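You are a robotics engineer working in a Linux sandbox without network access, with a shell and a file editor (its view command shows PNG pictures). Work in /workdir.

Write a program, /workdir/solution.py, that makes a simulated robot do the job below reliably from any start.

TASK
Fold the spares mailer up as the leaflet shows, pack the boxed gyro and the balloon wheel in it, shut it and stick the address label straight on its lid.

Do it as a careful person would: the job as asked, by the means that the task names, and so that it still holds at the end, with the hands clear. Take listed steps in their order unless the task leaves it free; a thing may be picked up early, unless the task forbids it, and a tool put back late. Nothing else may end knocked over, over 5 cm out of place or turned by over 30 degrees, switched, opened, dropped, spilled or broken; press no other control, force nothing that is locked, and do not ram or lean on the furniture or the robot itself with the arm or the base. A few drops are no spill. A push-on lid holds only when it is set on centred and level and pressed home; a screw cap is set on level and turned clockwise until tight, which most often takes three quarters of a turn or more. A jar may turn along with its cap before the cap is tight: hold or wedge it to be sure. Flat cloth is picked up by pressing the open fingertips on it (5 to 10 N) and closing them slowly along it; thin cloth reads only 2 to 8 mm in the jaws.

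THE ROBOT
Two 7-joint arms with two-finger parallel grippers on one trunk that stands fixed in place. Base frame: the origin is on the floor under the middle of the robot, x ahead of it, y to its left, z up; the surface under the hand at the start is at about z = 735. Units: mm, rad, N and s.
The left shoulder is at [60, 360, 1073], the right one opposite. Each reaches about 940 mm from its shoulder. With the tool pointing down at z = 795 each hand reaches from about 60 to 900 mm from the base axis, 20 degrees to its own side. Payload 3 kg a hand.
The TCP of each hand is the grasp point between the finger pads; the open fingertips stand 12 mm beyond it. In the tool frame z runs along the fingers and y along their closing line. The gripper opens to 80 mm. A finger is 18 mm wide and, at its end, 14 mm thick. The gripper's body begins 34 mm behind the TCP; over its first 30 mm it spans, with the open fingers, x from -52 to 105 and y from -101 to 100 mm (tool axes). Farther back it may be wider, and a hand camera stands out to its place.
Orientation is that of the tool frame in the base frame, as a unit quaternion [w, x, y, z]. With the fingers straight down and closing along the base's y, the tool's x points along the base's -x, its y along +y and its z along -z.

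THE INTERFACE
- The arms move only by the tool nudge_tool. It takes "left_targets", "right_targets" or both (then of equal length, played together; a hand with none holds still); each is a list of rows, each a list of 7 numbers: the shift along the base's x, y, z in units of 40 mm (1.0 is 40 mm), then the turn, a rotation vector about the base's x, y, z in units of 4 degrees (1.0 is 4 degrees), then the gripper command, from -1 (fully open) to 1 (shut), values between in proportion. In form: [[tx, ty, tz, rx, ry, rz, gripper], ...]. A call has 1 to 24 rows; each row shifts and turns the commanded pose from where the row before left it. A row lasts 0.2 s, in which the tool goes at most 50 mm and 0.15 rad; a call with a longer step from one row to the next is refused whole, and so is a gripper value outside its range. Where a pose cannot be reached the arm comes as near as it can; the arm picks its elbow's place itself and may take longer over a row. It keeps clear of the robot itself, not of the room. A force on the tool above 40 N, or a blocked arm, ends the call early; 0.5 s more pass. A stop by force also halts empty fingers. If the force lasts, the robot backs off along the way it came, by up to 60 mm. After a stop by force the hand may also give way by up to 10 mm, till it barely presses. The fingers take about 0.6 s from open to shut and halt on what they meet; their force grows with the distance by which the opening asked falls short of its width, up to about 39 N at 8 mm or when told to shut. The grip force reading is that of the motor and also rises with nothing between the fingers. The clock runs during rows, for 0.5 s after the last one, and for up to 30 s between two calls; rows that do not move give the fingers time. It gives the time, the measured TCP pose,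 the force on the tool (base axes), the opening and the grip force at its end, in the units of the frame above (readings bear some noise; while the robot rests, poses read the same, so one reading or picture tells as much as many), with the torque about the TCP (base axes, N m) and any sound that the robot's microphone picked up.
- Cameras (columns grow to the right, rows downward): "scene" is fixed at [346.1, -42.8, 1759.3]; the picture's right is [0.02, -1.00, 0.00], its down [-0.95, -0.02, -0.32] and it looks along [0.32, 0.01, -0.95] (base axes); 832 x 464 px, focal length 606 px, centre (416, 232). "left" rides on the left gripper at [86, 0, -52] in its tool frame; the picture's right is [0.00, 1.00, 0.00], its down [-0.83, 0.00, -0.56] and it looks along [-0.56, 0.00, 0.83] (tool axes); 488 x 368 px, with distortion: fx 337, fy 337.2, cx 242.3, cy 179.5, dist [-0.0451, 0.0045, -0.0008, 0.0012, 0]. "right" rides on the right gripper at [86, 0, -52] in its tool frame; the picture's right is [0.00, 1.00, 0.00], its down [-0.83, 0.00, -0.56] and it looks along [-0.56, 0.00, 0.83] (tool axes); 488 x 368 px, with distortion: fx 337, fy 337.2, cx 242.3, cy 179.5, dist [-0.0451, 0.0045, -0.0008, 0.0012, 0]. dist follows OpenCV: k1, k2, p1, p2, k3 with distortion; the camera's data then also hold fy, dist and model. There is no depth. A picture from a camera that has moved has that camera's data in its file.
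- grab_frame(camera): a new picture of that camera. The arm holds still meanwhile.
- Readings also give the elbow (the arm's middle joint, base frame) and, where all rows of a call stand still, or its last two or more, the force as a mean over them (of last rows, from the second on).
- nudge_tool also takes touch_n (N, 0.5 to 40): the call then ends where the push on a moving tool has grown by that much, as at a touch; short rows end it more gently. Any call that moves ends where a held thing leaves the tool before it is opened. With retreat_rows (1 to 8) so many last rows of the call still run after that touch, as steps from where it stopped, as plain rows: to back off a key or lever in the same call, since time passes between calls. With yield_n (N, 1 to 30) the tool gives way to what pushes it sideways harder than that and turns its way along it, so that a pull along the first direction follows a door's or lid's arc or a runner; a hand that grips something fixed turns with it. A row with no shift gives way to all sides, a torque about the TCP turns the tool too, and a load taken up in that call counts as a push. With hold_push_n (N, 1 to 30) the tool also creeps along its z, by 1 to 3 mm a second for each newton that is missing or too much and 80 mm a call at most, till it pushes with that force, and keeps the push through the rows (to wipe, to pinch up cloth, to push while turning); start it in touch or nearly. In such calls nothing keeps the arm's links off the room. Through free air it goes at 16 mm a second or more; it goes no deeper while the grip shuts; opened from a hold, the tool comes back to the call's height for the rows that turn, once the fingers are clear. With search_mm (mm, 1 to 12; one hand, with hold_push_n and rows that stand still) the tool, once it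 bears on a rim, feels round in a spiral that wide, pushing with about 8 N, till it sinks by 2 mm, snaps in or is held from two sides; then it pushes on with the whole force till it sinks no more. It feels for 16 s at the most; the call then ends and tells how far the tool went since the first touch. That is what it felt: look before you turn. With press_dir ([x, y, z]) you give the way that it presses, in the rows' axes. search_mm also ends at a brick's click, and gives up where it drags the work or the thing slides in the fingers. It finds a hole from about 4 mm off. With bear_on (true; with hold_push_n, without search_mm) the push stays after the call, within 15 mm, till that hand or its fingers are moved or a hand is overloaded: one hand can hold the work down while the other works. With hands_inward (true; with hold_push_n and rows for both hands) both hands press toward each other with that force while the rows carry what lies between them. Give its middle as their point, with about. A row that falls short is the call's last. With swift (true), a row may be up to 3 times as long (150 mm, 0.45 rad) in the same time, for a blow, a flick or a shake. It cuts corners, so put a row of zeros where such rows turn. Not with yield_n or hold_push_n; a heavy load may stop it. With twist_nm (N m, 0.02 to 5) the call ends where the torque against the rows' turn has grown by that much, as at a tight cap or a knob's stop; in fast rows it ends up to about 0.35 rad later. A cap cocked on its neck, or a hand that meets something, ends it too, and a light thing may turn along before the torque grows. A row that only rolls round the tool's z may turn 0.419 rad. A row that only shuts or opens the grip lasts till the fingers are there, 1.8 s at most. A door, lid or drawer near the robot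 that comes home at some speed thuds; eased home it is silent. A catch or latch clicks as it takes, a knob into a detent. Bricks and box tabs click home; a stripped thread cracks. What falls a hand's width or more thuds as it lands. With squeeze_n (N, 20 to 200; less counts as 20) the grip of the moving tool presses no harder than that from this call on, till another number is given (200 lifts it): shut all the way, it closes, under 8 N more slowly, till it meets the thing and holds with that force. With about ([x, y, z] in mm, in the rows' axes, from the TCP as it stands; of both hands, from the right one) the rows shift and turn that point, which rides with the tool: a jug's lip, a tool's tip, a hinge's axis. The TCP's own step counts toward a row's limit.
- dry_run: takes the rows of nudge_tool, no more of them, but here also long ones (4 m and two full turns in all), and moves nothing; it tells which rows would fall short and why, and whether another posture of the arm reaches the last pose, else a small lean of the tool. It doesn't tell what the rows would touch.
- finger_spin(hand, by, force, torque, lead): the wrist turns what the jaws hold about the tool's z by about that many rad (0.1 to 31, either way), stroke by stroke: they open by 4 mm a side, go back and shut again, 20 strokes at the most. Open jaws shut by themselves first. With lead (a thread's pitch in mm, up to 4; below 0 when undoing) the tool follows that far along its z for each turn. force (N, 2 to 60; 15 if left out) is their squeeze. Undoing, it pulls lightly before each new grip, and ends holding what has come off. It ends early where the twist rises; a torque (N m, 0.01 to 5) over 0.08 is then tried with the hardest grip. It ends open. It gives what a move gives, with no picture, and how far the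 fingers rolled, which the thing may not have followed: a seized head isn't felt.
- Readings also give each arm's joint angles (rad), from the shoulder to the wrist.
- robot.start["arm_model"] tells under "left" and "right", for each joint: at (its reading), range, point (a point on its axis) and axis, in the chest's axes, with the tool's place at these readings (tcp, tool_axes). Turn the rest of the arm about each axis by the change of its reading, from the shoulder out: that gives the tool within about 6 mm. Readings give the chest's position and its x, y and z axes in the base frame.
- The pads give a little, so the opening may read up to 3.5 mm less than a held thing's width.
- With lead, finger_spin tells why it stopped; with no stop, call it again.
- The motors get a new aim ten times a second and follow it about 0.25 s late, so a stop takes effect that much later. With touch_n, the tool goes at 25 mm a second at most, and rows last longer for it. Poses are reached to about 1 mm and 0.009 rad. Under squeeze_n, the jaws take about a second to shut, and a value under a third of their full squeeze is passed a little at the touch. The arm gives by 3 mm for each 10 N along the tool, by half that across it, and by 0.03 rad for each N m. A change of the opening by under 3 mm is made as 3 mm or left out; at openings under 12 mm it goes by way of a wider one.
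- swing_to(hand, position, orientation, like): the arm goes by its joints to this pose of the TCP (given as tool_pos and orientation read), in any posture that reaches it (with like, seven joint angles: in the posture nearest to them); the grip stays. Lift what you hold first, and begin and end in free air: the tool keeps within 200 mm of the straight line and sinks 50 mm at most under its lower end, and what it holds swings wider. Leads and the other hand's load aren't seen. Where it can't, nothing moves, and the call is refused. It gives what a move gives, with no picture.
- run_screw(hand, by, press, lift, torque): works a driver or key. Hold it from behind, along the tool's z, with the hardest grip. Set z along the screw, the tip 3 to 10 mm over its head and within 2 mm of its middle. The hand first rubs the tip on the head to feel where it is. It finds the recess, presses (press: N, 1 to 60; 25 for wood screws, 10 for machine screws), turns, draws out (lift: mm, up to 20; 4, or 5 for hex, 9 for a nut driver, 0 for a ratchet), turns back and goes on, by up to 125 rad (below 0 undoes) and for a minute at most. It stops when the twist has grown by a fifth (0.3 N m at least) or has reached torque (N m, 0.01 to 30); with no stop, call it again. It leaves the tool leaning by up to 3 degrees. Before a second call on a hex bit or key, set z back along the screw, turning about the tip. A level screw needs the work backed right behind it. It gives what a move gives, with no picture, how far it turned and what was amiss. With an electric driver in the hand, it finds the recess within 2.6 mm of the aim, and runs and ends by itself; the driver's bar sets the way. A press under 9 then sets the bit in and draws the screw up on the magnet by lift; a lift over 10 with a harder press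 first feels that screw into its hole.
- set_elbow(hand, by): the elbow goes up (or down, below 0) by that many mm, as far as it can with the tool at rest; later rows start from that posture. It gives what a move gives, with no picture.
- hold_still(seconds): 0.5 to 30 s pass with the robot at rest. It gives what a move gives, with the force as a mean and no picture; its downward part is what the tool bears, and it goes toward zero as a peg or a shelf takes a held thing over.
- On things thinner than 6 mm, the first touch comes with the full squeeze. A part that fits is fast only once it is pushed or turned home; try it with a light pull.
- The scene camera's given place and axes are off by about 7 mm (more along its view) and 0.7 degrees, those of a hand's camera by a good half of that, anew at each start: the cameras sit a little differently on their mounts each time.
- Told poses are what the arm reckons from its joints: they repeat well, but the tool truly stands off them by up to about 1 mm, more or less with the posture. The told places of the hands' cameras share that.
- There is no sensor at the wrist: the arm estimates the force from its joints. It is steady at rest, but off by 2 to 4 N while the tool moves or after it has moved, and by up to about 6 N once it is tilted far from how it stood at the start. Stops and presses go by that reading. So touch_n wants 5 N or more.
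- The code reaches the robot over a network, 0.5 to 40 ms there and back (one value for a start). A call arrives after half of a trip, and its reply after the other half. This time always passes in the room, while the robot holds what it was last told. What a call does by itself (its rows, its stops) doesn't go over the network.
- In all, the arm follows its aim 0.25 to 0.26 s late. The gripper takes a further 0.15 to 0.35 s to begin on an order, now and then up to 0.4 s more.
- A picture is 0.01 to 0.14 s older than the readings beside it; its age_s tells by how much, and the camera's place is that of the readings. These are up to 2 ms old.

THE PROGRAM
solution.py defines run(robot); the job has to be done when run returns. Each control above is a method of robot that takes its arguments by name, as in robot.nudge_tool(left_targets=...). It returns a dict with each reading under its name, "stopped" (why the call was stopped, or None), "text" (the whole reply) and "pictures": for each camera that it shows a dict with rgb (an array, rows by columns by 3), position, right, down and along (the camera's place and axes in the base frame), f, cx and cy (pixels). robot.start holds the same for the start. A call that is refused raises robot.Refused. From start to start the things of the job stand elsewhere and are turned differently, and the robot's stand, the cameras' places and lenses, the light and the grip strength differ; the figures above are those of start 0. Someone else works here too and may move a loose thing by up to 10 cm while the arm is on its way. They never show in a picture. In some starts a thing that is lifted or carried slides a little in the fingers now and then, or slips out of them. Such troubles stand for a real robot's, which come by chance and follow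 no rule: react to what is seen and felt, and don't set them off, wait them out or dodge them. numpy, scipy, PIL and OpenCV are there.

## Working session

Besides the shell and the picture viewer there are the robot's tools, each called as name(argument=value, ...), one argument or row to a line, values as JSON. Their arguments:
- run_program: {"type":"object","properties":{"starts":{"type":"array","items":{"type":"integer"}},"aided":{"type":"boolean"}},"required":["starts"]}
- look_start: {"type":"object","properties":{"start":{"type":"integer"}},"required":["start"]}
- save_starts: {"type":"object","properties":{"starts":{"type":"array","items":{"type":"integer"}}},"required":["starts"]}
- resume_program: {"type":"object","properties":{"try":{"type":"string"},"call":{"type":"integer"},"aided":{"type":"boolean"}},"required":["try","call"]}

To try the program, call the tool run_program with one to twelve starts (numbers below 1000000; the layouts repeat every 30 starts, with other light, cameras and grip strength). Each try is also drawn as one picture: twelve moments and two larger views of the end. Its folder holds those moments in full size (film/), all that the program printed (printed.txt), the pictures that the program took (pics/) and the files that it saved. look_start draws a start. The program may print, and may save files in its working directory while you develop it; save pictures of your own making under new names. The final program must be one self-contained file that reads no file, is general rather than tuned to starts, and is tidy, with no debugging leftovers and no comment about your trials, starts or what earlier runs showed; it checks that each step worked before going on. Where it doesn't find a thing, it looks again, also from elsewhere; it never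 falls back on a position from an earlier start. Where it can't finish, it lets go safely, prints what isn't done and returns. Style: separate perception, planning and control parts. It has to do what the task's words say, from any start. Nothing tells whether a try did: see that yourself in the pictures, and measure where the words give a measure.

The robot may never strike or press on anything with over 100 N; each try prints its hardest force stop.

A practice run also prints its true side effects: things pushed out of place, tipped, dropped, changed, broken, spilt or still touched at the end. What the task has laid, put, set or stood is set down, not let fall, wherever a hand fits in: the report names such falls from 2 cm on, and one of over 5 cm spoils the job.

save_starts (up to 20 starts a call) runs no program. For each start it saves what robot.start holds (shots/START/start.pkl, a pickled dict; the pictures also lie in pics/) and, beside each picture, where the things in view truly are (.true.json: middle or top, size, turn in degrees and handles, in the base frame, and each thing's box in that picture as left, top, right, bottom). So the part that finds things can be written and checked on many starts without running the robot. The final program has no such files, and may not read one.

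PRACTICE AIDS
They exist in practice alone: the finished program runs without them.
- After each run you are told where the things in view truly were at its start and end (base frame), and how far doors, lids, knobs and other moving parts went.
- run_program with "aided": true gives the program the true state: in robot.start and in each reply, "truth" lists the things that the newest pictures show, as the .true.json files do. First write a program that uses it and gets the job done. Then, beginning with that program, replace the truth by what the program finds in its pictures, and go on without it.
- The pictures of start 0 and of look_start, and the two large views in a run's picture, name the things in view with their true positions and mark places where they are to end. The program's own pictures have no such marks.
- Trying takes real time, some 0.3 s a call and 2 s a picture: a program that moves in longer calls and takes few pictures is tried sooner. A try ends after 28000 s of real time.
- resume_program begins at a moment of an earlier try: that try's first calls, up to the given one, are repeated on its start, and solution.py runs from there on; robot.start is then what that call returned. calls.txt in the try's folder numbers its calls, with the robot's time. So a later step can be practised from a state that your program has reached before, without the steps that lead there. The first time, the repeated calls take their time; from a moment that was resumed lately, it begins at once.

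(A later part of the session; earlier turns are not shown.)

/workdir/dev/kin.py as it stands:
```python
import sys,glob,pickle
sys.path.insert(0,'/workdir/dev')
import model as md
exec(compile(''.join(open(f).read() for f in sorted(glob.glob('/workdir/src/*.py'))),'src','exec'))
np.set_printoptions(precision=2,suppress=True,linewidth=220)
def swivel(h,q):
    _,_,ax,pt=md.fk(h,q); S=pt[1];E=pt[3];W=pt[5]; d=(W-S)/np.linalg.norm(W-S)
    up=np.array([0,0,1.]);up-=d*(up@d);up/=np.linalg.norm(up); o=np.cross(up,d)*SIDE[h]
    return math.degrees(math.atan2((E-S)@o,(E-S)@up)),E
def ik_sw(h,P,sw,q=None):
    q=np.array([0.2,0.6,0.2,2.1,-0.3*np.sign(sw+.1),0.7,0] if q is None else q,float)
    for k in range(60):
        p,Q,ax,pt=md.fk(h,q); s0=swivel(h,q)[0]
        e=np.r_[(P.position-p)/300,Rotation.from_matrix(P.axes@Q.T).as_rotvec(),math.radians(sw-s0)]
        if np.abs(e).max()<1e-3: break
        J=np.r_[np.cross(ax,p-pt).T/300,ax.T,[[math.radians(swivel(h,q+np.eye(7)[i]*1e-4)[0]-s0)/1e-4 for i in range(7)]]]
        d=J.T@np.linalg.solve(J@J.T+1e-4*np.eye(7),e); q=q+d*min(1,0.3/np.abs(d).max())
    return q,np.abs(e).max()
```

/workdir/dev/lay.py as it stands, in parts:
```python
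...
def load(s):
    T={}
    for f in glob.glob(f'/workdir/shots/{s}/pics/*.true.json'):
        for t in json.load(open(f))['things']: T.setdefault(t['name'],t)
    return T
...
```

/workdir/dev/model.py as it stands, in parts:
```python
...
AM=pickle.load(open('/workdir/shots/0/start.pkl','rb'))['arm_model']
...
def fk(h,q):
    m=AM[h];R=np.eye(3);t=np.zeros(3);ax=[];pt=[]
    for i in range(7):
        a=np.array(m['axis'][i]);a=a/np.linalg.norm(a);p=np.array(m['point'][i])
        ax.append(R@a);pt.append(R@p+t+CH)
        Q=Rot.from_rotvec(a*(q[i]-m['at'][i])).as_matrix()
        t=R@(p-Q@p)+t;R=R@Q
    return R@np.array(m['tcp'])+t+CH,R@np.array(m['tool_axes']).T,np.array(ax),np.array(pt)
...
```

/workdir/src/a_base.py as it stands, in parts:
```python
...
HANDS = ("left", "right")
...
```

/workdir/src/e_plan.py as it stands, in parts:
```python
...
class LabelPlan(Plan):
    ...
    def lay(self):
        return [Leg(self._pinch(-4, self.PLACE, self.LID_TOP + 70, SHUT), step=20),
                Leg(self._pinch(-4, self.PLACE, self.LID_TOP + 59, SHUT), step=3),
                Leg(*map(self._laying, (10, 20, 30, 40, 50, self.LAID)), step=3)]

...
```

```bash
cd /workdir; sed -n 1,70p runs/063_start3/log.txt | cut -c1-250; cat dev/lay.py | head -40; cat runs/063_start3/calls.txt | tail -12 | cut -c1-400
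```

```text
== finding the things after call 0
1 t2 survey:4 lr 567,-144,748 y-1 t0   gyro[694, 160, 755, 7, 0] wheel[554, 188, 755, 86, 0] label[648, -490, 822, -1, 0] | l[1,-1,-2] w80 s0 r[-1,0,-1] w80 s1  
2 t3 survey:4 w 567,-144,748 y-1 t0   | l[0,-1,-2] w80 r[-1,0,-1] w80  
5 t6 survey:12 lr 567,-144,748 y-1 t0   | l[-1,-1,-1] w80 s6 r[0,-2,-2] w80 s1  
6 t8 survey:12 w 567,-144,748 y-1 t0   | l[-1,-1,0] w80 r[0,-2,-2] w80  
9 t10 survey:12 lr 567,-144,748 y-1 t0   | l[0,0,0] w80 s3 r[-1,-1,0] w80 s0  
10 t11 survey:12 w 567,-144,748 y-1 t0   | l[0,0,0] w80 r[-1,-1,0] w80  
13 t13 survey:12 lr 567,-144,748 y-1 t0   | l[2,-2,-1] w80 s3 r[0,-1,-1] w80 s1  
14 t14 survey:12 w 567,-144,748 y-1 t0   | l[1,-2,-1] w80 r[0,-1,-1] w80  
   FIT mailer [3, 4, 7, 8, 11, 12, 15, 16] err [-1.   0.8  0.1] sup 0.76 n1173 x=566.0(0.6) y=-143.2(0.6) yaw=-0.9(0.1)
   FIT board [3, 4, 7, 8, 11, 12, 15, 16] err None sup 0.65 n624 x=649.2(0.1) y=-143.8(0.2) yaw=-0.9(0.0)
   FIND board [3, 4, 7, 8, 11, 12, 15, 16] score 0.37 
== placing the blank after call 16
17 t20 place_blank:10 lr 567,-144,748 y-1 t0   | l[0,-3,-2] w0 s-7 r[-1,0,0] w0 s-2  
18 t21 place_blank:10 w 567,-144,748 y-1 t0   | l[0,-3,-1] w0 r[-1,0,0] w0  
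19 t22 place_blank:10 w 567,-144,748 y-1 t0   | l[0,-3,-1] w0 r[-1,0,0] w0  
   FIT mailer [20, 21] err [-1.3  1.9  0.1] sup 0.62 n88 x=565.7(0.2) y=-142.1(0.3)
22 t24 place_blank:10 lr 567,-144,748 y-1 t0   | l[2,-1,-1] w0 s-9 r[-1,0,1] w0 s-2  
23 t25 place_blank:10 lr 567,-144,748 y-1 t0   | l[1,-2,0] w0 s-9 r[-1,0,2] w0 s-2  
24 t27 place_blank:10 lr 531,-143,748 y-1 t0   | l[1,-1,0] w0 s-10 r[1,0,2] w0 s-2  
25 t29 place_blank:10 lr 531,-143,748 y-1 t0   | l[2,0,-1] w0 s-10 r[-1,0,0] w0 s-2  
26 t32 place_blank:11 lr 531,-143,748 y-1 t0   | l[0,-2,0] w80 s0 r[-1,0,-1] w80 s0  
27 t34 place_blank:11 w 531,-143,748 y-1 t0   | l[0,-1,1] w80 r[-1,0,-1] w80  
   FIT mailer [28, 29] err [-0.9  0.3 -0. ] sup 0.81 n180 x=530.1(0.1) y=-142.7(0.2) yaw=-1.0(0.0)
== raising the back wall after call 29
30 t35 raise_back_wall:2 r 531,-143,748 y-1 t0   | l[0,-3,1] w80 r[0,0,-1] w80 s-0  
31 t40 raise_back_wall:2 r 531,-143,748 y-1 t0   | l[1,-2,-1] w80 r[-1,-1,-1] w80 s39  
32 t41 raise_back_wall:3 r 531,-143,748 y-1 t0   | l[0,-2,0] w80 r[0,-1,0] w80 s59  
33 t46 raise_back_wall:5 lr 531,-143,748 y-1 t0   | l[0,0,0] w0 s28 r[0,0,0] w0 s-2 q6=0.10  
34 t47 give_up:4 l 531,-143,748 y-1 t0   | l[1,0,0] w20 s28 r[0,0,0] w0 q6=0.10  
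35 t48 give_up:4 r 531,-143,748 y-1 t0   | l[1,0,0] w20 r[0,0,0] w20 s-2 q6=0.10  
36 t50 give_up:5 r 531,-143,748 y-1 t0   | l[1,0,-1] w20 r[-1,1,-1] w20 s30  
END {} [([353.9, 240.1, 1148.2], [0.251, 1.121, 0.555, 1.068, -0.129, 1.292, -2.426]), ([14.8, -543.0, 1339.0], [-2.096, 0.796, 2.449, 2.927, -1.028, 0.777, 0.927])]
import json,glob,numpy as np
def load(s):
    T={}
    for f in glob.glob(f'/workdir/shots/{s}/pics/*.true.json'):
        for t in json.load(open(f))['things']: T.setdefault(t['name'],t)
    return T
if __name__=='__main__':
  for s in range(30):
    T=load(s); b=[t for n,t in T.items() if 'board' in n or ' mat' in n]
    ks=[n for n in T if 'mailer ' not in n]
    out=[]
    for n in sorted(ks):
        t=T[n]; out.append('%s %d,%d,%d'%(n,*t['centre'][:2],t.get('yaw',0)+90))
    print(s,' | '.join(out))
25 28.6 s nudge_tool
26 32.5 s nudge_tool
27 33.5 s hold_still
28 33.5 s grab_frame
29 33.5 s grab_frame
30 35.1 s nudge_tool
31 39.5 s swing_to
32 40.7 s set_elbow
33 45.9 s nudge_tool
34 47.0 s nudge_tool
35 48.1 s nudge_tool
36 50.5 s nudge_tool
```

```bash
cd /workdir; python3 - <<'E'
import sys,pickle; sys.path.insert(0,'dev')
import lay, numpy as np
np.set_printoptions(precision=2,suppress=True,linewidth=200)
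for s in range(30):
    try: T=lay.load(s)
    except Exception as e: print(s,e); continue
    l=T['address label']['centre']; bx,by=l[0]-3,l[1]+345
    print(s,'station',bx-118,by,'blank',T['spares mailer']['centre'][:2],T['spares mailer']['yaw']+90,'gyro',np.array(T['boxed gyro']['centre'][:2])-[bx-118,by],'wheel',np.array(T['balloon wheel']['centre'][:2])-[bx-118,by])
D=pickle.load(open('runs/063_start3/dev.pkl','rb'))
for c in D['calls'][-10:]: print(c['n'],c['name'],c['where'],np.array(c['right_joint angles']),c['right_tool_pos'],c['right_elbow'])
E
```

```text
0 station 586.0 -5.0 blank [619.0, -6.0] 0.0 gyro [177. 321.] wheel [  4. 277.]
1 station 528.0 -57.0 blank [572.0, -71.0] 13.0 gyro [190. 284.] wheel [ 12. 278.]
2 station 529.0 -23.0 blank [567.0, -22.0] -1.0 gyro [176. 328.] wheel [ 10. 256.]
3 station 527.0 -145.0 blank [567.0, -144.0] -1.0 gyro [167. 305.] wheel [ 27. 333.]
4 station 537.0 -120.0 blank [572.0, -120.0] 0.0 gyro [154. 257.] wheel [ 70. 366.]
5 station 532.0 26.0 blank [569.0, 26.0] 0.0 gyro [159. 274.] wheel [  9. 369.]
6 station 537.0 -120.0 blank [572.0, -120.0] 0.0 gyro [155. 316.] wheel [-20. 351.]
7 station 528.0 -114.0 blank [561.0, -114.0] 0.0 gyro [179. 297.] wheel [ 24. 285.]
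8 station 538.0 -46.0 blank [573.0, -46.0] 0.0 gyro [178. 252.] wheel [ 81. 355.]
9 station 537.0 80.0 blank [572.0, 80.0] 0.0 gyro [169. 379.] wheel [130. 254.]
10 station 532.0 -21.0 blank [569.0, -21.0] 0.0 gyro [185. 279.] wheel [146. 380.]
11 station 534.0 -51.0 blank [565.0, -52.0] 1.0 gyro [188. 266.] wheel [ 39. 352.]
12 station 528.0 -73.0 blank [561.0, -74.0] 0.0 gyro [170. 367.] wheel [-26. 338.]
13 station 535.0 -55.0 blank [567.0, -55.0] 0.0 gyro [191. 218.] wheel [146. 354.]
14 station 527.0 -52.0 blank [565.0, -51.0] 0.0 gyro [187. 295.] wheel [148. 398.]
15 station 584.0 -10.0 blank [616.0, -11.0] 0.0 gyro [158. 275.] wheel [-42. 269.]
16 station 529.0 -77.0 blank [563.0, -77.0] 0.0 gyro [182. 293.] wheel [ -1. 303.]
17 station 528.0 29.0 blank [561.0, 28.0] 0.0 gyro [165. 251.] wheel [ 54. 375.]
18 station 579.0 19.0 blank [610.0, 18.0] 1.0 gyro [175. 399.] wheel [  5. 277.]
19 station 529.0 95.0 blank [565.0, 96.0] 0.0 gyro [176. 388.] wheel [  4. 350.]
20 station 528.0 -30.0 blank [563.0, -30.0] 0.0 gyro [186. 291.] wheel [-38. 305.]
21 station 537.0 -70.0 blank [572.0, -70.0] 0.0 gyro [156. 356.] wheel [ 55. 398.]
22 station 531.0 -10.0 blank [576.0, -51.0] -4.0 gyro [175. 254.] wheel [ 62. 267.]
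23 station 532.0 -40.0 blank [569.0, -39.0] 0.0 gyro [188. 400.] wheel [ 95. 330.]
24 station 533.0 31.0 blank [563.0, 30.0] 1.0 gyro [190. 301.] wheel [-57. 264.]
25 station 533.0 31.0 blank [564.0, 30.0] 1.0 gyro [188. 348.] wheel [ 32. 373.]
26 station 537.0 56.0 blank [570.0, 56.0] 0.0 gyro [186. 257.] wheel [ 15. 315.]
27 station 537.0 30.0 blank [572.0, 30.0] 0.0 gyro [158. 262.] wheel [ 33. 350.]
28 station 530.0 -5.0 blank [565.0, -5.0] 0.0 gyro [186. 350.] wheel [ 22. 320.]
29 station 537.0 -20.0 blank [572.0, -20.0] 0.0 gyro [181. 341.] wheel [-48. 276.]
25 nudge_tool place_blank:10 [ 0.18  0.27 -0.12  2.26  0.05  0.61  1.61] [598.7, -329.0, 880.1] [223.0, -341.1, 1354.8]
26 nudge_tool place_blank:11 [-0.02  0.03  0.07  2.44  0.    0.67 -0.63] [542.2, -332.2, 928.8] [152.2, -355.0, 1385.8]
27 hold_still place_blank:11 [-0.02  0.03  0.07  2.44  0.    0.67 -0.62] [542.4, -332.0, 929.1] [152.2, -355.0, 1385.8]
30 nudge_tool raise_back_wall:2 [-0.05 -0.2   0.02  2.41  0.01  0.93 -0.72] [525.4, -372.0, 1029.7] [79.0, -358.9, 1399.1]
31 swing_to raise_back_wall:2 [-1.82  0.66  1.9   2.35 -0.69  1.15 -0.19] [525.6, -372.4, 1030.7] [93.2, -547.1, 1338.9]
32 set_elbow raise_back_wall:3 [-1.67  0.98  1.86  2.32 -0.95  1.37 -0.01] [525.8, -372.4, 1030.4] [114.0, -616.1, 1268.0]
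33 nudge_tool raise_back_wall:5 [-2.62 -0.1   2.87  2.72 -2.06  0.1   2.07] [386.5, -220.0, 827.4] [166.1, -323.9, 1380.0]
34 nudge_tool give_up:4 [-2.61 -0.1   2.87  2.72 -2.06  0.1   2.07] [386.5, -219.9, 827.5] [166.1, -323.9, 1380.0]
35 nudge_tool give_up:4 [-2.61 -0.1   2.87  2.72 -2.06  0.1   2.07] [386.5, -219.9, 827.5] [166.1, -323.9, 1380.0]
36 nudge_tool give_up:5 [-2.1   0.8   2.45  2.93 -1.03  0.78  0.93] [386.3, -220.5, 998.7] [14.8, -543.0, 1339.0]
```

```bash
cd /workdir; cat runs/063_start3/printed.txt | head; python3 dev/mock.py 3 q | sed -n 1,45p | cut -c1-200
```

```text
Stopped while raising the back wall: the right hand fell short of its pose.
Not done: raising the back wall, creasing the back wall, raising the front wall, taking it in the left hand, folding the right ears, locking the right wall, taking it in the right hand, folding the left ears, locking the left wall, letting go of the tray, packing the gyro, packing the wheel, creasing the wings, shutting the lid, peeling the label, sticking the label on
The left hand could not be lifted clear: the left hand fell short of its pose.
1 survey:4 ('l', [0.28, 0.06, 0.02, 1.78, 0.08, 1.55, 0.29], 0, 21) ('r', [0.15, 0.06, 0.16, 1.78, 0.07, 1.55, 0.29], 1, 999)
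3 survey:12 ('l', [0.4, 0.48, 0.21, 1.52, -0.33, 1.31, -0.89], 6, 60) ('r', [0.01, 0.15, 0.12, 2.01, -0.32, 1.04, -1.26], 1, 999)
5 survey:12 ('l', [0.4, 0.28, 0.17, 2.09, -0.07, 0.78, -0.1], 3, 58) ('r', [-0.02, 0.03, 0.08, 2.44, -0.0, 0.67, -0.62], 0, 999)
7 survey:12 ('l', [0.48, 0.4, 0.13, 1.63, 0.1, 1.34, 0.55], 3, 58) ('r', [0.03, 0.07, 0.11, 2.08, 0.03, 1.25, 0.14], 0, 999)
finding the things       t= 10  | l q6  0.78 sw  -0..  6 lim 0.79(4) shelf   18 | r q6  0.67 sw  -2..  1 lim 0.60(4) 
9 push_lengthwise:2 ('l', [0.64, 0.72, -0.16, 1.73, 0.16, 0.7, 1.96], -6, 60) ('r', [0.12, 0.51, -0.06, 2.1, 0.06, 0.53, 1.6], -2, 999)
12 push_lengthwise:8 ('l', [0.63, 0.81, -0.14, 1.7, 0.17, 0.64, 1.95], -6, 60) ('r', [0.11, 0.62, -0.05, 2.08, 0.07, 0.45, 1.59], -2, 999)
13 push_lengthwise:8 ('l', [0.63, 0.82, -0.14, 1.7, 0.17, 0.63, 1.95], -6, 60) ('r', [0.11, 0.63, -0.05, 2.07, 0.07, 0.44, 1.59], -2, 999)
14 push_lengthwise:8 ('l', [0.68, 0.72, -0.14, 1.9, 0.18, 0.53, 1.99], -5, 60) ('r', [0.11, 0.56, -0.04, 2.24, 0.07, 0.35, 1.58], -1, 999)
15 push_lengthwise:8 ('l', [0.71, 0.48, -0.19, 1.93, 0.13, 0.74, 2.02], -5, 60) ('r', [0.13, 0.27, -0.07, 2.26, 0.04, 0.61, 1.6], -1, 999)
16 place_blank:11 ('l', [0.4, 0.28, 0.17, 2.09, -0.07, 0.78, -0.1], 3, 58) ('r', [-0.07, 0.03, 0.12, 2.44, -0.01, 0.67, -0.62], 0, 999)
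placing the blank        t= 25  | l q6  0.53 sw  -6..  3 lim 0.06(7) shelf   58 | r q6  0.35 sw  -2..  1 lim 0.47(7) 
18 swing_elbow:2 ('r', [-0.11, -0.19, 0.08, 2.4, 0.02, 0.94, -0.74], -1, 999)
19 raise_back_wall:5 ('l', [0.24, 1.3, 0.67, 0.94, -0.29, 1.31, -2.51], 37, 60) ('r', [-0.97, 0.97, 1.0, 2.67, -2.33, 0.88, 1.72], 50, 999)
20 raise_back_wall:6 ('l', [0.25, 1.33, 0.67, 0.92, -0.29, 1.31, -2.51], 37, 60)
21 raise_back_wall:7 ('r', [-1.12, 0.82, 1.22, 2.72, -2.1, 0.79, 1.61], 45, 999)
22 raise_back_wall:7 ('r', [-1.33, 0.89, 1.32, 2.49, -1.67, 0.37, 1.13], 49, 999)
23 raise_back_wall:7 ('r', [-1.22, 0.99, 1.25, 2.33, -1.55, 0.37, 0.97], 53, 999)
25 raise_back_wall:9 ('r', [-1.31, 0.77, 1.34, 2.67, -1.96, 0.5, 1.47], 43, 999)
26 raise_back_wall:10 ('l', [0.13, 0.85, 0.55, 1.17, -0.43, 1.23, -2.22], 23, 58) ('r', [-1.28, 0.63, 1.65, 2.5, -0.94, 0.86, 1.06], 37, 999)
27 raise_back_wall:11 ('r', [-0.77, 0.69, 0.98, 2.54, -1.47, 0.56, 1.48], 33, 999)
28 raise_back_wall:11 ('r', [-1.7, 0.7, 1.79, 2.63, -0.9, 0.93, 0.11], 40, 999)
raising the back wall    t= 59  | l q6  0.77 sw   3.. 37 lim 0.40(2) shelf   57 | r q6  0.36 sw  -1.. 59 lim 0.18(4) 
30 crease_back_wall:6 ('l', [0.1, 1.13, 0.52, 1.17, -0.4, 0.88, -2.21], 27, 60) ('r', [-0.81, 1.01, 1.12, 2.44, -1.94, 0.88, 1.75], 52, 999)
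31 crease_back_wall:7 ('r', [-0.79, 1.03, 1.09, 2.42, -1.98, 0.88, 1.77], 53, 999)
32 crease_back_wall:9 ('l', [-0.06, 1.03, 0.72, 1.5, -0.29, 1.13, -2.53], 35, 58)
33 crease_back_wall:9 ('l', [0.04, 0.99, 0.68, 1.52, -0.33, 1.16, -2.39], 32, 57)
34 crease_back_wall:9 ('l', [0.04, 1.0, 0.67, 1.56, -0.34, 1.12, -2.38], 32, 57)
35 crease_back_wall:12 ('l', [0.04, 1.01, 0.67, 1.56, -0.34, 1.11, -2.38], 32, 57)
37 crease_back_wall:12 ('l', [0.04, 1.01, 0.67, 1.56, -0.34, 1.1, -2.38], 32, 57)
40 crease_back_wall:15 ('l', [-0.06, 1.02, 0.72, 1.52, -0.29, 1.12, -2.53], 35, 57)
41 crease_back_wall:15 ('l', [0.02, 1.05, 0.66, 1.27, -0.38, 1.06, -2.53], 32, 58)
42 crease_back_wall:15 ('l', [0.01, 0.28, 0.51, 1.93, -0.16, 0.97, -0.98], 8, 33)
43 crease_back_wall:16 ('r', [-1.62, 0.95, 1.74, 2.61, -1.09, 1.12, 0.23], 54, 999)
creasing the back wall   t= 96  | l q6  0.88 sw   8.. 35 lim 0.53(2) shelf   33 | r q6  0.81 sw  48.. 58 lim 0.31(7) 
45 raise_front_wall:4 ('l', [0.47, 0.73, 0.27, 1.9, -0.34, 0.56, 1.17], 10, 60) ('r', [-1.14, 0.93, 1.21, 2.71, -2.13, 0.88, 0.24], 52, 999)
46 raise_front_wall:5 ('l', [0.48, 0.75, 0.26, 1.89, -0.35, 0.54, 1.18], 10, 60)
47 raise_front_wall:7 ('r', [-1.07, 0.99, 1.11, 2.66, -2.22, 0.9, 0.28], 53, 999)
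48 raise_front_wall:7 ('r', [-1.14, 0.92, 1.26, 2.61, -2.0, 0.84, 0.12], 51, 999)
49 raise_front_wall:7 ('r', [-1.05, 1.01, 1.22, 2.44, -1.38, 0.94, -0.36], 54, 999)
50 raise_front_wall:9 ('r', [-1.05, 1.01, 1.22, 2.44, -1.38, 0.94, -0.36], 54, 999)
51 raise_front_wall:11 ('l', [0.09, 0.32, 0.56, 2.21, -0.28, 0.67, 0.15], 10, 52)
52 slide_box:3 ('r', [-1.05, 1.01, 1.22, 2.44, -1.38, 0.94, -0.36], 54, 999)
53 slide_box:3 ('r', [-1.05, 1.01, 1.21, 2.44, -1.38, 0.94, -0.36], 54, 999)
raising the front wall   t=113  | l q6  0.54 sw   4.. 10 lim 0.82(4) shelf   35 | r q6  0.83 sw  49.. 54 lim 0.21(4) 
```

```bash
cd /workdir; cat > dev/t21.py <<'E'
import sys,glob,pickle
sys.path.insert(0,'/workdir/dev')
from kin import *
def follow(h,q,p,R):
    lo,hi=np.array(md.AM[h]['range']).T
    for k in range(8):
        P,Q,ax,pt=md.fk(h,q); e=np.r_[(p-P)/1000,Rotation.from_matrix(R@Q.T).as_rotvec()]
        if np.abs(e).max()<1e-4: break
        J=np.r_[np.cross(ax,P-pt).T/1000,ax.T]; q=np.clip(q+J.T@np.linalg.solve(J@J.T+1e-5*np.eye(6),e),lo,hi)
    return q
for run in sys.argv[1:]:
    D=pickle.load(open(f'runs/{run}/dev.pkl','rb')); C=D['calls']
    for a,b in zip(C,C[1:]):
        for h in HANDS:
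            rows=b['args'].get(h+'_targets')
            if not rows or b['stopped']: continue
            q=np.array(a[h+'_joint angles']); p,R,_,_=md.fk(h,q); mx=0
            for r in np.array(rows):
                p=p+40*r[:3]; R=Rotation.from_rotvec(np.radians(4*r[3:6])).as_matrix()@R; q=follow(h,q,p,R); mx=max(mx,q[3])
            s0,s1,s2=swivel(h,np.array(a[h+'_joint angles']))[0],swivel(h,q)[0],swivel(h,np.array(b[h+'_joint angles']))[0]
            if abs(s1-s2)>4 or mx>2.7: print(run,b['n'],b['where'],h,'sw %.0f -> pred %.0f real %.0f'%(s0,s1,s2),'maxq4 %.2f'%mx,q,np.array(b[h+'_joint angles']))
E
python3 dev/t21.py 063_start3 063_start0 063_start19 063_start22 | cut -c1-220
```

```text
063_start3 33 raise_back_wall:5 right sw 59 -> pred 49 real -2 maxq4 2.84 [-0.93  0.95  0.99  2.66 -2.31  0.87  1.76] [-2.62 -0.1   2.87  2.72 -2.06  0.1   2.07]
063_start3 35 give_up:4 right sw -2 -> pred -2 real -2 maxq4 2.72 [-2.61 -0.1   2.87  2.72 -2.06  0.1   2.07] [-2.61 -0.1   2.87  2.72 -2.06  0.1   2.07]
063_start3 36 give_up:5 right sw -2 -> pred 15 real 30 maxq4 2.99 [-2.39  0.69  2.75  2.96 -0.77  0.6   0.75] [-2.1   0.8   2.45  2.93 -1.03  0.78  0.93]
063_start0 92 fold_ears:8 right sw 61 -> pred 80 real 72 maxq4 2.21 [-0.97  1.56  1.21  1.98 -1.56  0.7  -0.58] [-0.92  1.45  1.15  1.98 -1.47  0.59 -0.58]
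063_start22 99 fold_ears:8 right sw 60 -> pred 78 real 74 maxq4 2.39 [-1.06  1.51  1.18  2.15 -1.66  0.66 -0.47] [-1.04  1.45  1.15  2.15 -1.62  0.6  -0.46]
```

```bash
cd /workdir; sed -n 24,100p runs/061_start3/log.txt | cut -c1-200; ls runs/061_start3
```

```text
END {} [([218.0, 454.1, 1343.0], [-1.0, 0.565, 1.642, 2.108, -0.625, 1.161, 0.194]), ([73.1, -362.2, 1399.0], [-0.082, -0.215, -0.009, 2.37, 0.003, 0.986, -0.777])]
calls.txt
dev.pkl
film
film.png
log.txt
pics
printed.txt
solution.py
```

```bash
cd /workdir; tail -8 runs/061_start3/log.txt | cut -c1-200; echo; sed -n 24,75p runs/060_start3/log.txt | cut -c1-200; echo; sed -n 26,85p runs/063_start19/log.txt | cut -c1-200
```

```text
21 t25 place_blank:14 lr 530,-143,748 y-1 t0   | l[1,-1,-2] w0 s-10 r[0,0,0] w0 s-2  
22 t29 place_blank:15 lr 530,-143,748 y-1 t0   | l[2,-1,-1] w80 s0 r[-2,-1,-1] w80 s0  
23 t30 place_blank:15 w 530,-143,748 y-1 t0   | l[2,0,-1] w80 r[-2,-1,-1] w80  
   FIT mailer [24, 25] err [-0.2 -0.1  0.1] sup 0.80 n181 x=529.8(0.1) y=-143.1(0.2) yaw=-0.9(0.0)
== raising the back wall after call 25
26 t32 raise_back_wall:2 lr 530,-143,748 y-1 t0   | l[0,-2,0] w80 s0 r[-1,0,-1] w80 s0  
27 t36 raise_back_wall:2 l 530,-143,748 y-1 t0   | l[0,-1,-1] w80 s35 r[-1,0,0] w80  STOP stopped (left hand): the arm was blocked (forearm on something outside); the commanded pose is now the measure
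END {} [([218.0, 454.1, 1343.0], [-1.0, 0.565, 1.642, 2.108, -0.625, 1.161, 0.194]), ([73.1, -362.2, 1399.0], [-0.082, -0.215, -0.009, 2.37, 0.003, 0.986, -0.777])]

28 t41 raise_back_wall:4 r 530,-143,749 y-1 t0   | l[0,-1,-2] w0 r[-7,-3,18] w0  
29 t44 raise_back_wall:5 l 535,-142,766 y-2 t16 B=14 F=4 lid=2  | l[-1,-2,-3] w0 r[-3,-2,17] w0  
30 t46 raise_back_wall:5 l 577,-142,804 y-2 t76 B=76  | l[-2,-2,0] w0 r[-1,-1,17] w0  
31 t47 raise_back_wall:5 l 595,-143,805 y-2 t94 B=94  | l[-1,0,0] w0 r[-1,-1,16] w0  
32 t52 raise_back_wall:6 w 595,-143,805 y-3 t94   | l[-1,0,1] w0 r[0,-1,15] w0  
33 t54 raise_back_wall:7 l 554,-141,792 y-3 t50 B=49 F=1  | l[1,-1,1] w0 r[0,-1,15] w0  
34 t56 raise_back_wall:8 lr 554,-143,792 y-3 t49   | l[0,0,0] w0 r[-1,-1,0] w80  
35 t60 raise_back_wall:9 l 533,-142,748 y-2 t0 B=46  | l[0,0,0] w0 r[-1,0,0] w80  
36 t62 raise_back_wall:9 l 533,-142,748 y-2 t0 lid=0  | l[0,0,-1] w80 r[-1,-1,-1] w80  
37 t63 raise_back_wall:11 w 533,-142,748 y-2 t0   | l[0,0,-1] w80 r[-1,-1,-1] w80  
   FIT mailer [38, 39] err [-1.5  0.1 -1. ] sup 0.62 n175 x=531.5(0.2) y=-141.9(0.2) yaw=-3.0(0.1) back=45.0(0.6) lid=0.6(0.8)
== creasing the back wall after call 39
40 t66 crease_back_wall:4 lr 533,-142,748 y-2 t0   | l[1,0,0] w80 r[0,0,0] w80  
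41 t68 crease_back_wall:5 l 533,-143,748 y-2 t0   | l[-2,6,19] w80 r[0,1,0] w80  
42 t71 crease_back_wall:6 r 532,-143,758 y-3 t10 B=81 F=10 RBe=3  | l[-2,5,19] w80 r[4,-2,-1] w80  
43 t73 crease_back_wall:6 r 533,-143,748 y-3 t0 B=134 F=-0 lid=-10 RBe=0  | l[-2,6,20] w80 r[7,-7,4] w80  
44 t76 crease_back_wall:6 r 533,-143,748 y-3 t0 B=143 lid=-22 RBe=-11  | l[-2,6,19] w80 r[9,-8,24] w79  
45 t77 crease_back_wall:9 r 533,-143,748 y-3 t0 B=146 lid=-26 RBe=-20  | l[-2,6,19] w80 r[7,-9,28] w79  
46 t78 crease_back_wall:10 w 533,-143,748 y-3 t0 B=149 lid=-29 RBe=-28  | l[-2,6,19] w80 r[6,-8,23] w79  
47 t80 crease_back_wall:9 r 533,-143,748 y-3 t0 B=150 lid=-32 RBe=-33  | l[-1,5,19] w80 r[5,-9,32] w79  
48 t81 crease_back_wall:10 w 533,-143,748 y-3 t0 B=153 lid=-36 RBe=-44  | l[-1,5,19] w80 r[4,-8,28] w79  
49 t91 crease_back_wall:11 w 533,-143,748 y-3 t0 B=156 lid=-41 RBe=-58  | l[-2,6,19] w80 r[3,-8,25] w79  
50 t93 crease_back_wall:12 r 533,-143,749 y-3 t0 B=104 lid=-19 RBe=-28  | l[-2,6,20] w80 r[0,-1,0] w80  
51 t94 crease_back_wall:12 r 533,-143,749 y-3 t0 B=91  | l[0,4,18] w80 r[-1,0,-1] w80  
52 t98 crease_back_wall:12 r 533,-143,749 y-3 t0 LBe=-32  | l[-1,5,19] w80 r[0,0,0] w80  
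53 t100 crease_back_wall:13 l 532,-143,749 y-3 t0   | l[1,0,-2] w80 r[-1,-1,0] w80  
54 t102 crease_back_wall:15 w 532,-143,749 y-3 t0   | l[0,0,-2] w80 r[-1,-1,0] w80  
   FIT mailer [55, 56] err [-0.4  0.7  0.4] sup 0.64 n253 x=531.6(0.2) y=-142.3(0.2) yaw=-2.6(0.1) back=92.0(0.7) lid=-22.0(1.2) left back ear=-31.4(0.9) right back ear=-27.5(0.5)
== raising the front wall after call 56
57 t104 raise_front_wall:3 l 532,-143,749 y-3 t0   | l[0,-2,-1] w80 r[-1,-1,0] w80  
   q [-0.412, 0.394, 1.134, 2.227, -0.504, 0.808, 0.309]
58 t109 raise_front_wall:4 lr 532,-143,749 y-3 t0   | l[0,-1,2] w44 r[0,0,0] w80  
59 t111 raise_front_wall:5 r 532,-143,748 y-3 t0   | l[0,0,1] w44 r[-11,-5,35] w80  
60 t112 raise_front_wall:6 l 532,-143,748 y-3 t0   | l[0,-2,0] w44 r[-11,-5,36] w80  
61 t115 raise_front_wall:6 l 536,-143,748 y-4 t0 F=64  | l[-4,-1,0] w44 r[-5,-3,32] w80  
62 t117 raise_front_wall:6 l 536,-142,748 y-4 t0 F=61  | l[-6,-1,3] w45 r[-5,-4,32] w80  
63 t118 raise_front_wall:6 l 536,-143,748 y-4 t0 F=88  | l[4,2,18] w3 r[-4,-3,32] w80  
64 t121 raise_front_wall:9 r 536,-143,748 y-4 t0   | l[4,2,18] w3 r[0,0,-2] w80  
65 t121 raise_front_wall:11 l 536,-142,748 y-2 t0   | l[3,1,20] w3 r[0,1,-2] w80  
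66 t122 raise_front_wall:11 l 537,-142,749 y-2 t0   | l[3,3,30] w3 r[0,1,-1] w80  
== folding the right ears after call 66
67 t123 fold_ears:1 r 537,-142,749 y-2 t0   | l[3,5,28] w3 r[-2,1,-1] w80  
68 t124 fold_ears:1 w 537,-142,749 y-2 t0 B=89  | l[3,4,31] w3 r[-1,1,-1] w80  
70 t126 fold_ears:1 r 537,-142,749 y-1 t0   | l[2,5,34] w3 r[-1,0,0] w80  
71 t127 fold_ears:1 w 537,-142,749 y-1 t0   | l[3,3,30] w3 r[-1,0,0] w80  
   FIT mailer [69, 72] err [-0.4  0.8 -0.6] sup 0.83 n230 x=536.6(0.2) y=-141.2(0.2) yaw=-1.6(0.1) lid=-21.5(1.3) back=89.5(0.6)
73 t130 fold_ears:3 r 537,-142,749 y-1 t0   | l[2,4,28] w3 r[-2,2,0] w80  
74 t132 fold_ears:3 r 534,-144,749 y-3 t0 RBe=49  | l[3,2,29] w2 r[2,0,0] w50  
75 t136 fold_ears:3 r 537,-142,749 y-1 t0 RBe=19  | l[3,-2,26] w2 r[0,1,0] w80  
76 t138 fold_ears:3 r 533,-141,748 y-2 t0 F=90 RBe=89  | l[-2,9,32] w2 r[13,-22,20] w77  
77 t140 fold_ears:3 r 535,-137,749 y-1 t0 RBe=95  | l[1,-2,1] w2 r[1,2,1] w80  STOP stopped in row 4 (right hand): the force on the tool passed its limit at 43 N (the readings are from after the
78 t143 fold_ears:3 l 535,-139,749 y-1 t0 RBe=93  | l[3,12,30] w2 r[-1,0,1] w76  

30 t37 raise_back_wall:2 r 530,96,748 y0 t0   | l[0,0,-2] w80 r[0,-2,-1] w79 s-0  
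31 t41 raise_back_wall:2 r 530,96,748 y0 t0   | l[1,0,0] w80 r[-2,-1,-1] w79 s37  
32 t42 raise_back_wall:3 r 530,96,748 y0 t0   | l[1,0,-1] w80 r[0,0,-1] w79 s57  
33 t47 raise_back_wall:5 lr 536,98,749 y1 t0 F=-2  | l[1,-3,-1] w0 s34 r[-2,-2,1] w0 s44  
34 t49 raise_back_wall:6 l 536,98,749 y1 t1   | l[-5,0,16] w0 s34 r[-2,-1,1] w0  
35 t52 raise_back_wall:7 r 540,97,764 y2 t15 B=15 F=0  | l[0,0,14] w0 r[-6,-5,0] w0 s41  
36 t54 raise_back_wall:7 r 582,97,803 y3 t74 B=74  | l[2,-1,15] w0 r[-4,0,1] w0 s46  
37 t55 raise_back_wall:7 r 604,98,805 y3 t96 B=96 F=4  | l[3,-2,15] w0 r[-5,-3,-1] w0 s49  
38 t61 raise_back_wall:8 w 604,98,805 y4 t96   | l[3,-2,14] w0 r[-4,-3,-2] w0  
39 t62 raise_back_wall:9 r 562,95,792 y4 t50 B=50 F=-0  | l[2,-1,15] w0 r[-2,-1,-2] w0 s42  
40 t65 raise_back_wall:10 lr 561,97,792 y4 t50   | l[2,0,-2] w80 s22 r[1,-1,-1] w0 s48  
41 t68 raise_back_wall:11 r 540,95,749 y4 t0 B=47  | l[0,0,-1] w80 r[0,-3,0] w0 s48  
42 t70 raise_back_wall:11 r 540,95,749 y4 t0   | l[0,0,-1] w80 r[0,0,-2] w80 s51  
43 t71 raise_back_wall:13 w 540,95,749 y4 t0   | l[0,0,-1] w80 r[0,-1,-2] w80  
   FIT mailer [44, 45] err [-0.8 -0.5  0.5] sup 0.65 n181 x=539.2(0.2) y=94.5(0.2) yaw=4.5(0.1) back=44.6(0.6) lid=2.6(0.9)
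== creasing the back wall after call 45
46 t73 crease_back_wall:5 r 540,95,749 y4 t0   | l[0,0,-1] w80 r[-2,-1,0] w80 s61  
47 t76 crease_back_wall:6 lr 540,95,749 y4 t0   | l[1,0,-3] w80 s26 r[-1,-2,0] w80 s55  
48 t78 crease_back_wall:7 r 540,95,748 y4 t0   | l[1,0,-2] w80 r[-3,-5,18] w80 s55  
49 t78 crease_back_wall:8 r 540,95,748 y4 t0   | l[1,0,-2] w80 r[-4,-6,23] w80 s54  
50 t81 crease_back_wall:9 l 540,96,748 y4 t0 B=93 LBe=3  | l[5,-1,-2] w80 s30 r[-3,-6,23] w80  
51 t83 crease_back_wall:9 l 540,96,748 y4 t0 B=131 LBe=0 lid=-13  | l[8,4,3] w79 s27 r[-3,-5,22] w80  
52 t86 crease_back_wall:9 l 540,96,748 y4 t0 B=145 LBe=-22 lid=-32  | l[9,7,20] w79 s28 r[-4,-5,22] w80  
53 t87 crease_back_wall:12 l 540,96,748 y4 t0 B=149 LBe=-35 lid=-38  | l[6,8,22] w79 s28 r[-3,-5,22] w80  
54 t88 crease_back_wall:13 w 539,96,748 y4 t0 B=153 LBe=-50 lid=-44  | l[5,7,19] w79 r[-4,-5,22] w80  
55 t90 crease_back_wall:12 l 539,96,748 y4 t0 B=155 LBe=-58 lid=-48  | l[2,7,26] w79 s28 r[-3,-5,22] w80  
56 t91 crease_back_wall:13 w 539,96,748 y4 t0   | l[1,6,26] w79 r[-3,-5,22] w80  
57 t101 crease_back_wall:14 w 540,95,748 y4 t0   | l[2,6,25] w79 r[-3,-5,22] w80  
58 t103 crease_back_wall:15 l 540,96,748 y4 t0 B=104 LBe=-26 lid=-24  | l[1,-2,-3] w80 s30 r[-4,-6,23] w80  
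59 t104 crease_back_wall:15 l 540,96,748 y4 t0 B=90 RBe=-34  | l[0,0,-2] w80 s30 r[-3,-5,23] w80  
60 t109 crease_back_wall:15 l 540,96,748 y4 t0   | l[1,-1,-2] w80 s2 r[-2,-4,22] w80  
61 t112 crease_back_wall:16 r 539,95,748 y4 t0   | l[0,-1,-1] w80 r[0,-2,0] w80 s61  
62 t113 crease_back_wall:18 w 539,95,748 y4 t0   | l[0,-1,-1] w80 r[0,-2,0] w80  
   FIT mailer [63, 64] err [ 0.2 -0.6  0.2] sup 0.62 n276 x=539.2(0.2) y=94.4(0.2) yaw=4.2(0.1) back=91.7(0.6) lid=-27.5(1.2) left back ear=-25.1(0.6) right back ear=-32.3(0.9)
== raising the front wall after call 64
65 t118 raise_front_wall:4 lr 539,95,748 y4 t0   | l[1,-1,-2] w80 s14 r[-2,-2,-2] w44 s56  
66 t120 raise_front_wall:5 l 539,95,748 y4 t0   | l[-6,2,24] w80 s15 r[-2,-2,-2] w44  
67 t121 raise_front_wall:7 r 539,95,748 y4 t0   | l[-6,3,24] w80 r[0,-1,0] w44 s57  
68 t124 raise_front_wall:7 r 543,95,748 y5 t0 F=64  | l[0,0,21] w80 r[-6,-2,-1] w44 s56  
69 t125 raise_front_wall:7 r 543,95,748 y5 t0 F=62  | l[0,-1,22] w80 r[-4,-2,0] w44 s65  
70 t126 raise_front_wall:8 l 543,95,748 y5 t0   | l[2,-2,14] w80 s15 r[-4,-2,-1] w44  
71 t127 raise_front_wall:9 r 538,93,748 y4 t0 B=87 F=91  | l[0,-1,-1] w80 r[0,0,2] w3 s65  STOP stopped in row 1 (left hand): the force on the tool passed its limit at 40 N (the readings are from afte
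72 t129 raise_front_wall:9 l 537,93,748 y4 t0   | l[-2,0,13] w80 s14 r[0,0,3] w3  
73 t129 give_up:4 l 537,93,748 y4 t0   | l[-2,-1,13] w80 s14 r[0,0,2] w3  
74 t133 give_up:5 l 537,93,749 y5 t0   | l[1,-1,0] w80 s-4 r[-1,0,2] w3  
75 t134 give_up:4 r 552,97,752 y8 t3 F=53  | l[1,-1,0] w80 r[-1,0,0] w23 s65  
76 t137 give_up:5 r 552,96,748 y8 t0 B=85 F=51  | l[-1,0,0] w80 r[0,-1,-2] w23 s64  
END {'F': 51.2, 'B': 85.1, 'LBe': -25.9, 'lid': -23.9, 'RBe': -34.2} [([112.2, 316.8, 1393.1], [-0.476, -0.089, 0.845, 2.339, 0.086, 0.86, 0.595]), ([338.1, -430.0, 1230.0], [-0.538, 1.056, 1.597, 1.9
```

```bash
cd /workdir; sed -n '/== raising the front wall/,$p' runs/063_start22/log.txt | cut -c1-200; echo; grep -n -B3 -A3 'RBe=\|LBe=' runs/061_start22/log.txt | sed -n '/fold_ears/p' | head -30 | cut -c1-200
```

```text
== raising the front wall after call 71
72 t126 raise_front_wall:4 lr 537,-31,748 y6 t0   | l[0,0,-1] w79 s11 r[1,1,1] w44 s55  
73 t128 raise_front_wall:5 l 537,-31,748 y6 t0   | l[-5,4,13] w79 s11 r[1,1,1] w44  
74 t129 raise_front_wall:6 l 537,-31,748 y6 t0   | l[-6,3,20] w79 s10 r[1,1,1] w44  
75 t130 raise_front_wall:7 r 537,-31,748 y6 t0   | l[-6,3,20] w79 r[1,1,0] w44 s56  
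76 t133 raise_front_wall:7 r 540,-31,748 y7 t0 F=66  | l[-1,1,18] w79 r[-5,1,0] w44 s54  
77 t135 raise_front_wall:7 r 540,-31,748 y7 t0 F=63  | l[-1,1,18] w79 r[-4,0,0] w44 s61  
78 t135 raise_front_wall:8 l 540,-31,748 y7 t0   | l[0,1,16] w79 s10 r[-4,0,-1] w44  
79 t137 raise_front_wall:9 r 539,-32,748 y7 t0 F=90  | l[-1,0,16] w79 r[2,2,0] w3 s61  
80 t140 raise_front_wall:11 l 537,-33,748 y6 t0 B=87  | l[-1,-1,-1] w79 s6 r[0,0,2] w3  
81 t141 raise_front_wall:13 r 527,-12,748 y1 t0   | l[-1,0,0] w79 r[0,-1,2] w3 s60  
82 t142 raise_front_wall:13 r 527,-12,748 y1 t0   | l[-1,0,0] w79 r[0,-3,7] w3 s60  
83 t143 raise_front_wall:13 r 527,-12,748 y1 t0   | l[-1,-1,0] w79 r[-1,-4,13] w3 s60  
== taking it in the left hand after call 83
84 t145 hold_for_right_side:1 l 527,-12,748 y1 t0   | l[0,-2,0] w40 s16 r[1,-2,12] w3  
85 t147 hold_for_right_side:1 l 528,-13,748 y0 t0 B=86  | l[-1,-2,0] w3 s16 r[2,-2,12] w3  
86 t148 hold_for_right_side:1 r 529,-13,749 y1 t0   | l[0,-1,1] w3 r[0,0,0] w40 s60  
87 t149 hold_for_right_side:1 r 529,-13,749 y1 t0   | l[-1,0,1] w3 r[0,2,-1] w80 s60  
88 t150 hold_for_right_side:2 l 529,-12,749 y1 t0   | l[-1,-1,0] w3 s16 r[0,2,-1] w80  
89 t151 hold_for_right_side:2 l 530,-12,748 y1 t0   | l[-3,2,7] w3 s16 r[0,2,-1] w80  
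90 t152 hold_for_right_side:2 l 530,-13,748 y1 t0   | l[-2,2,12] w3 s16 r[0,2,-1] w80  
91 t153 hold_for_right_side:2 l 530,-13,748 y1 t0   | l[-4,2,14] w3 s16 r[0,2,-1] w80  
== folding the right ears after call 91
92 t154 fold_ears:2 r 530,-13,748 y1 t0   | l[-4,1,15] w3 r[1,1,0] w80 s62  
93 t155 fold_ears:2 w 530,-13,748 y1 t0   | l[-5,2,16] w3 r[1,1,0] w80  
95 t156 fold_ears:2 r 530,-13,748 y1 t0   | l[-2,0,14] w3 r[0,1,0] w80 s52  
96 t158 fold_ears:2 w 530,-13,748 y1 t0   | l[-2,1,14] w3 r[0,1,0] w80  
   FIT mailer [94, 97] err [ 1.1  0.1 -0.5] sup 0.86 n236 x=531.1(0.2) y=-12.9(0.2) yaw=0.5(0.1) lid=-29.4(1.2) back=87.7(0.5)
98 t159 fold_ears:7 r 530,-13,748 y1 t0   | l[-2,0,14] w3 r[-1,1,0] w80 s60  
99 t162 fold_ears:8 r 530,-13,748 y1 t0   | l[-3,0,15] w3 r[0,-1,-1] w80 s74  
100 t164 fold_ears:8 r 529,-13,748 y0 t0 RBe=47  | l[-4,4,16] w3 r[4,0,-1] w50 s76  
101 t167 fold_ears:8 r 530,-13,749 y1 t0 RBe=14  | l[-2,-1,14] w3 r[1,2,-2] w80 s53  
102 t168 fold_ears:9 r 530,-13,749 y1 t0   | l[-2,-1,14] w3 r[1,1,-1] w80 s60  
103 t170 fold_ears:12 r 530,-13,749 y1 t0   | l[-2,0,15] w3 r[0,0,0] w80 s57  
104 t173 fold_ears:12 r 528,-10,749 y0 t0 RBe=82  | l[-1,0,0] w3 r[0,-1,0] w80 s59  STOP stopped in row 7 (right hand): the force on the tool passed its limit at 49 N (the readings are from after the
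105 t174 fold_ears:12 l 529,-9,748 y0 t0   | l[0,3,16] w3 s16 r[0,0,0] w80  
106 t176 give_up:4 l 544,3,748 y-8 t0 B=90 F=56 RBe=67  | l[0,0,0] w22 s16 r[0,0,0] w80  
107 t178 give_up:5 l 543,13,748 y-11 t0 F=53 RBe=50  | l[-1,-1,0] w22 s-2 r[0,0,0] w77  
108 t180 give_up:4 r 543,14,748 y-11 t0   | l[-1,-1,0] w22 r[0,0,0] w80 s59  
109 t182 give_up:5 r 543,15,748 y-12 t0 RBe=43  | l[-1,-1,0] w22 r[1,0,-1] w80 s57  
END {'B': 89.5, 'F': 52.9, 'lid': -22.6, 'Lw': -11.2, 'LBe': -25.2, 'RBe': 42.8} [([116.9, 309.1, 1391.1], [-0.325, -0.037, 0.932, 2.292, 0.066, 0.909, -0.997]), ([224.8, -567.1, 1264.0], [-1.21, 0.96

81-86 t155 fold_ears:1 w 527,-8,749 y1 t0   | l[0,0,9] w3 r[0,1,0] w79  
83-88 t157 fold_ears:4 r 527,-8,749 y1 t0   | l[-1,0,11] w3 r[0,0,0] w79 s65  
84:89 t160 fold_ears:4 r 523,-10,749 y-1 t0 RBe=43  | l[-1,2,11] w3 r[5,-1,1] w51 s68  
85:90 t164 fold_ears:4 r 526,-8,749 y1 t0 RBe=10  | l[-1,-2,7] w3 r[0,0,0] w80 s61  
86:91 t166 fold_ears:4 r 526,-7,748 y1 t0 RBe=93  | l[-2,3,10] w3 r[7,-12,14] w79 s63  
87:92 t168 fold_ears:4 r 527,-7,748 y1 t0 B=90 RBe=158  | l[0,0,7] w3 r[0,0,0] w80 s64  
88:93 t175 fold_ears:5 w 527,-7,749 y1 t0 B=82 RBe=156  | l[1,-1,4] w3 r[0,0,0] w80  
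89:94 t177 fold_ears:6 r 527,-8,749 y1 t0 RBe=91  | l[0,-1,5] w3 r[0,0,-1] w80 s61  
90-95 t178 fold_ears:6 r 527,-8,749 y1 t0   | l[-1,0,8] w3 r[0,2,0] w80 s60  
91-96 t179 fold_ears:6 r 527,-8,748 y1 t0   | l[0,-1,8] w3 r[2,1,0] w80 s59  
92-97 t180 fold_ears:6 r 527,-8,749 y1 t0   | l[-1,-2,7] w3 r[1,1,-1] w80 s60  
138-141 t260 fold_ears:1 w 527,-54,748 y1 t0   | l[-1,0,-1] w80 r[-2,-2,15] w3  
140-143 t262 fold_ears:4 l 527,-53,748 y1 t0   | l[-1,0,0] w80 s-26 r[-2,-1,15] w3  
141:144 t264 fold_ears:4 l 527,-53,748 y1 t0 LBe=52  | l[0,0,-2] w50 s-23 r[-1,-1,14] w3  
142:145 t269 fold_ears:4 l 527,-53,748 y1 t0 LBe=18  | l[-2,0,-1] w80 s-32 q6=0.12 r[-2,-1,14] w3  
143:146 t271 fold_ears:4 l 527,-53,748 y1 t0 LBe=103  | l[-1,1,-1] w80 s-32 q6=0.21 r[-1,0,14] w3  
144:147 t273 fold_ears:4 l 527,-53,748 y1 t0 LBe=159  | l[-2,0,0] w80 s-36 q6=0.27 r[-2,0,14] w3  
145-148 t280 fold_ears:5 w 527,-53,748 y1 t0   | l[-2,0,-1] w80 q6=0.27 r[-1,0,14] w3  
146:149 t282 fold_ears:6 l 527,-53,748 y1 t0 LBe=93 label[652, -354, 822, 1, 0] | l[-1,0,0] w80 s-31 q6=0.18 r[-1,0,14] w3  
147-150 t283 fold_ears:6 l 527,-53,748 y1 t0   | l[-2,-1,-2] w80 s-29 q6=0.16 r[-1,0,14] w3  
148-151 t284 fold_ears:6 l 527,-53,748 y1 t0 B=90  | l[-1,0,-2] w80 s-29 r[-1,-1,14] w3  
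149-152 t285 fold_ears:6 l 527,-53,748 y1 t0   | l[-1,0,-1] w80 s-27 r[-1,1,14] w3  
```

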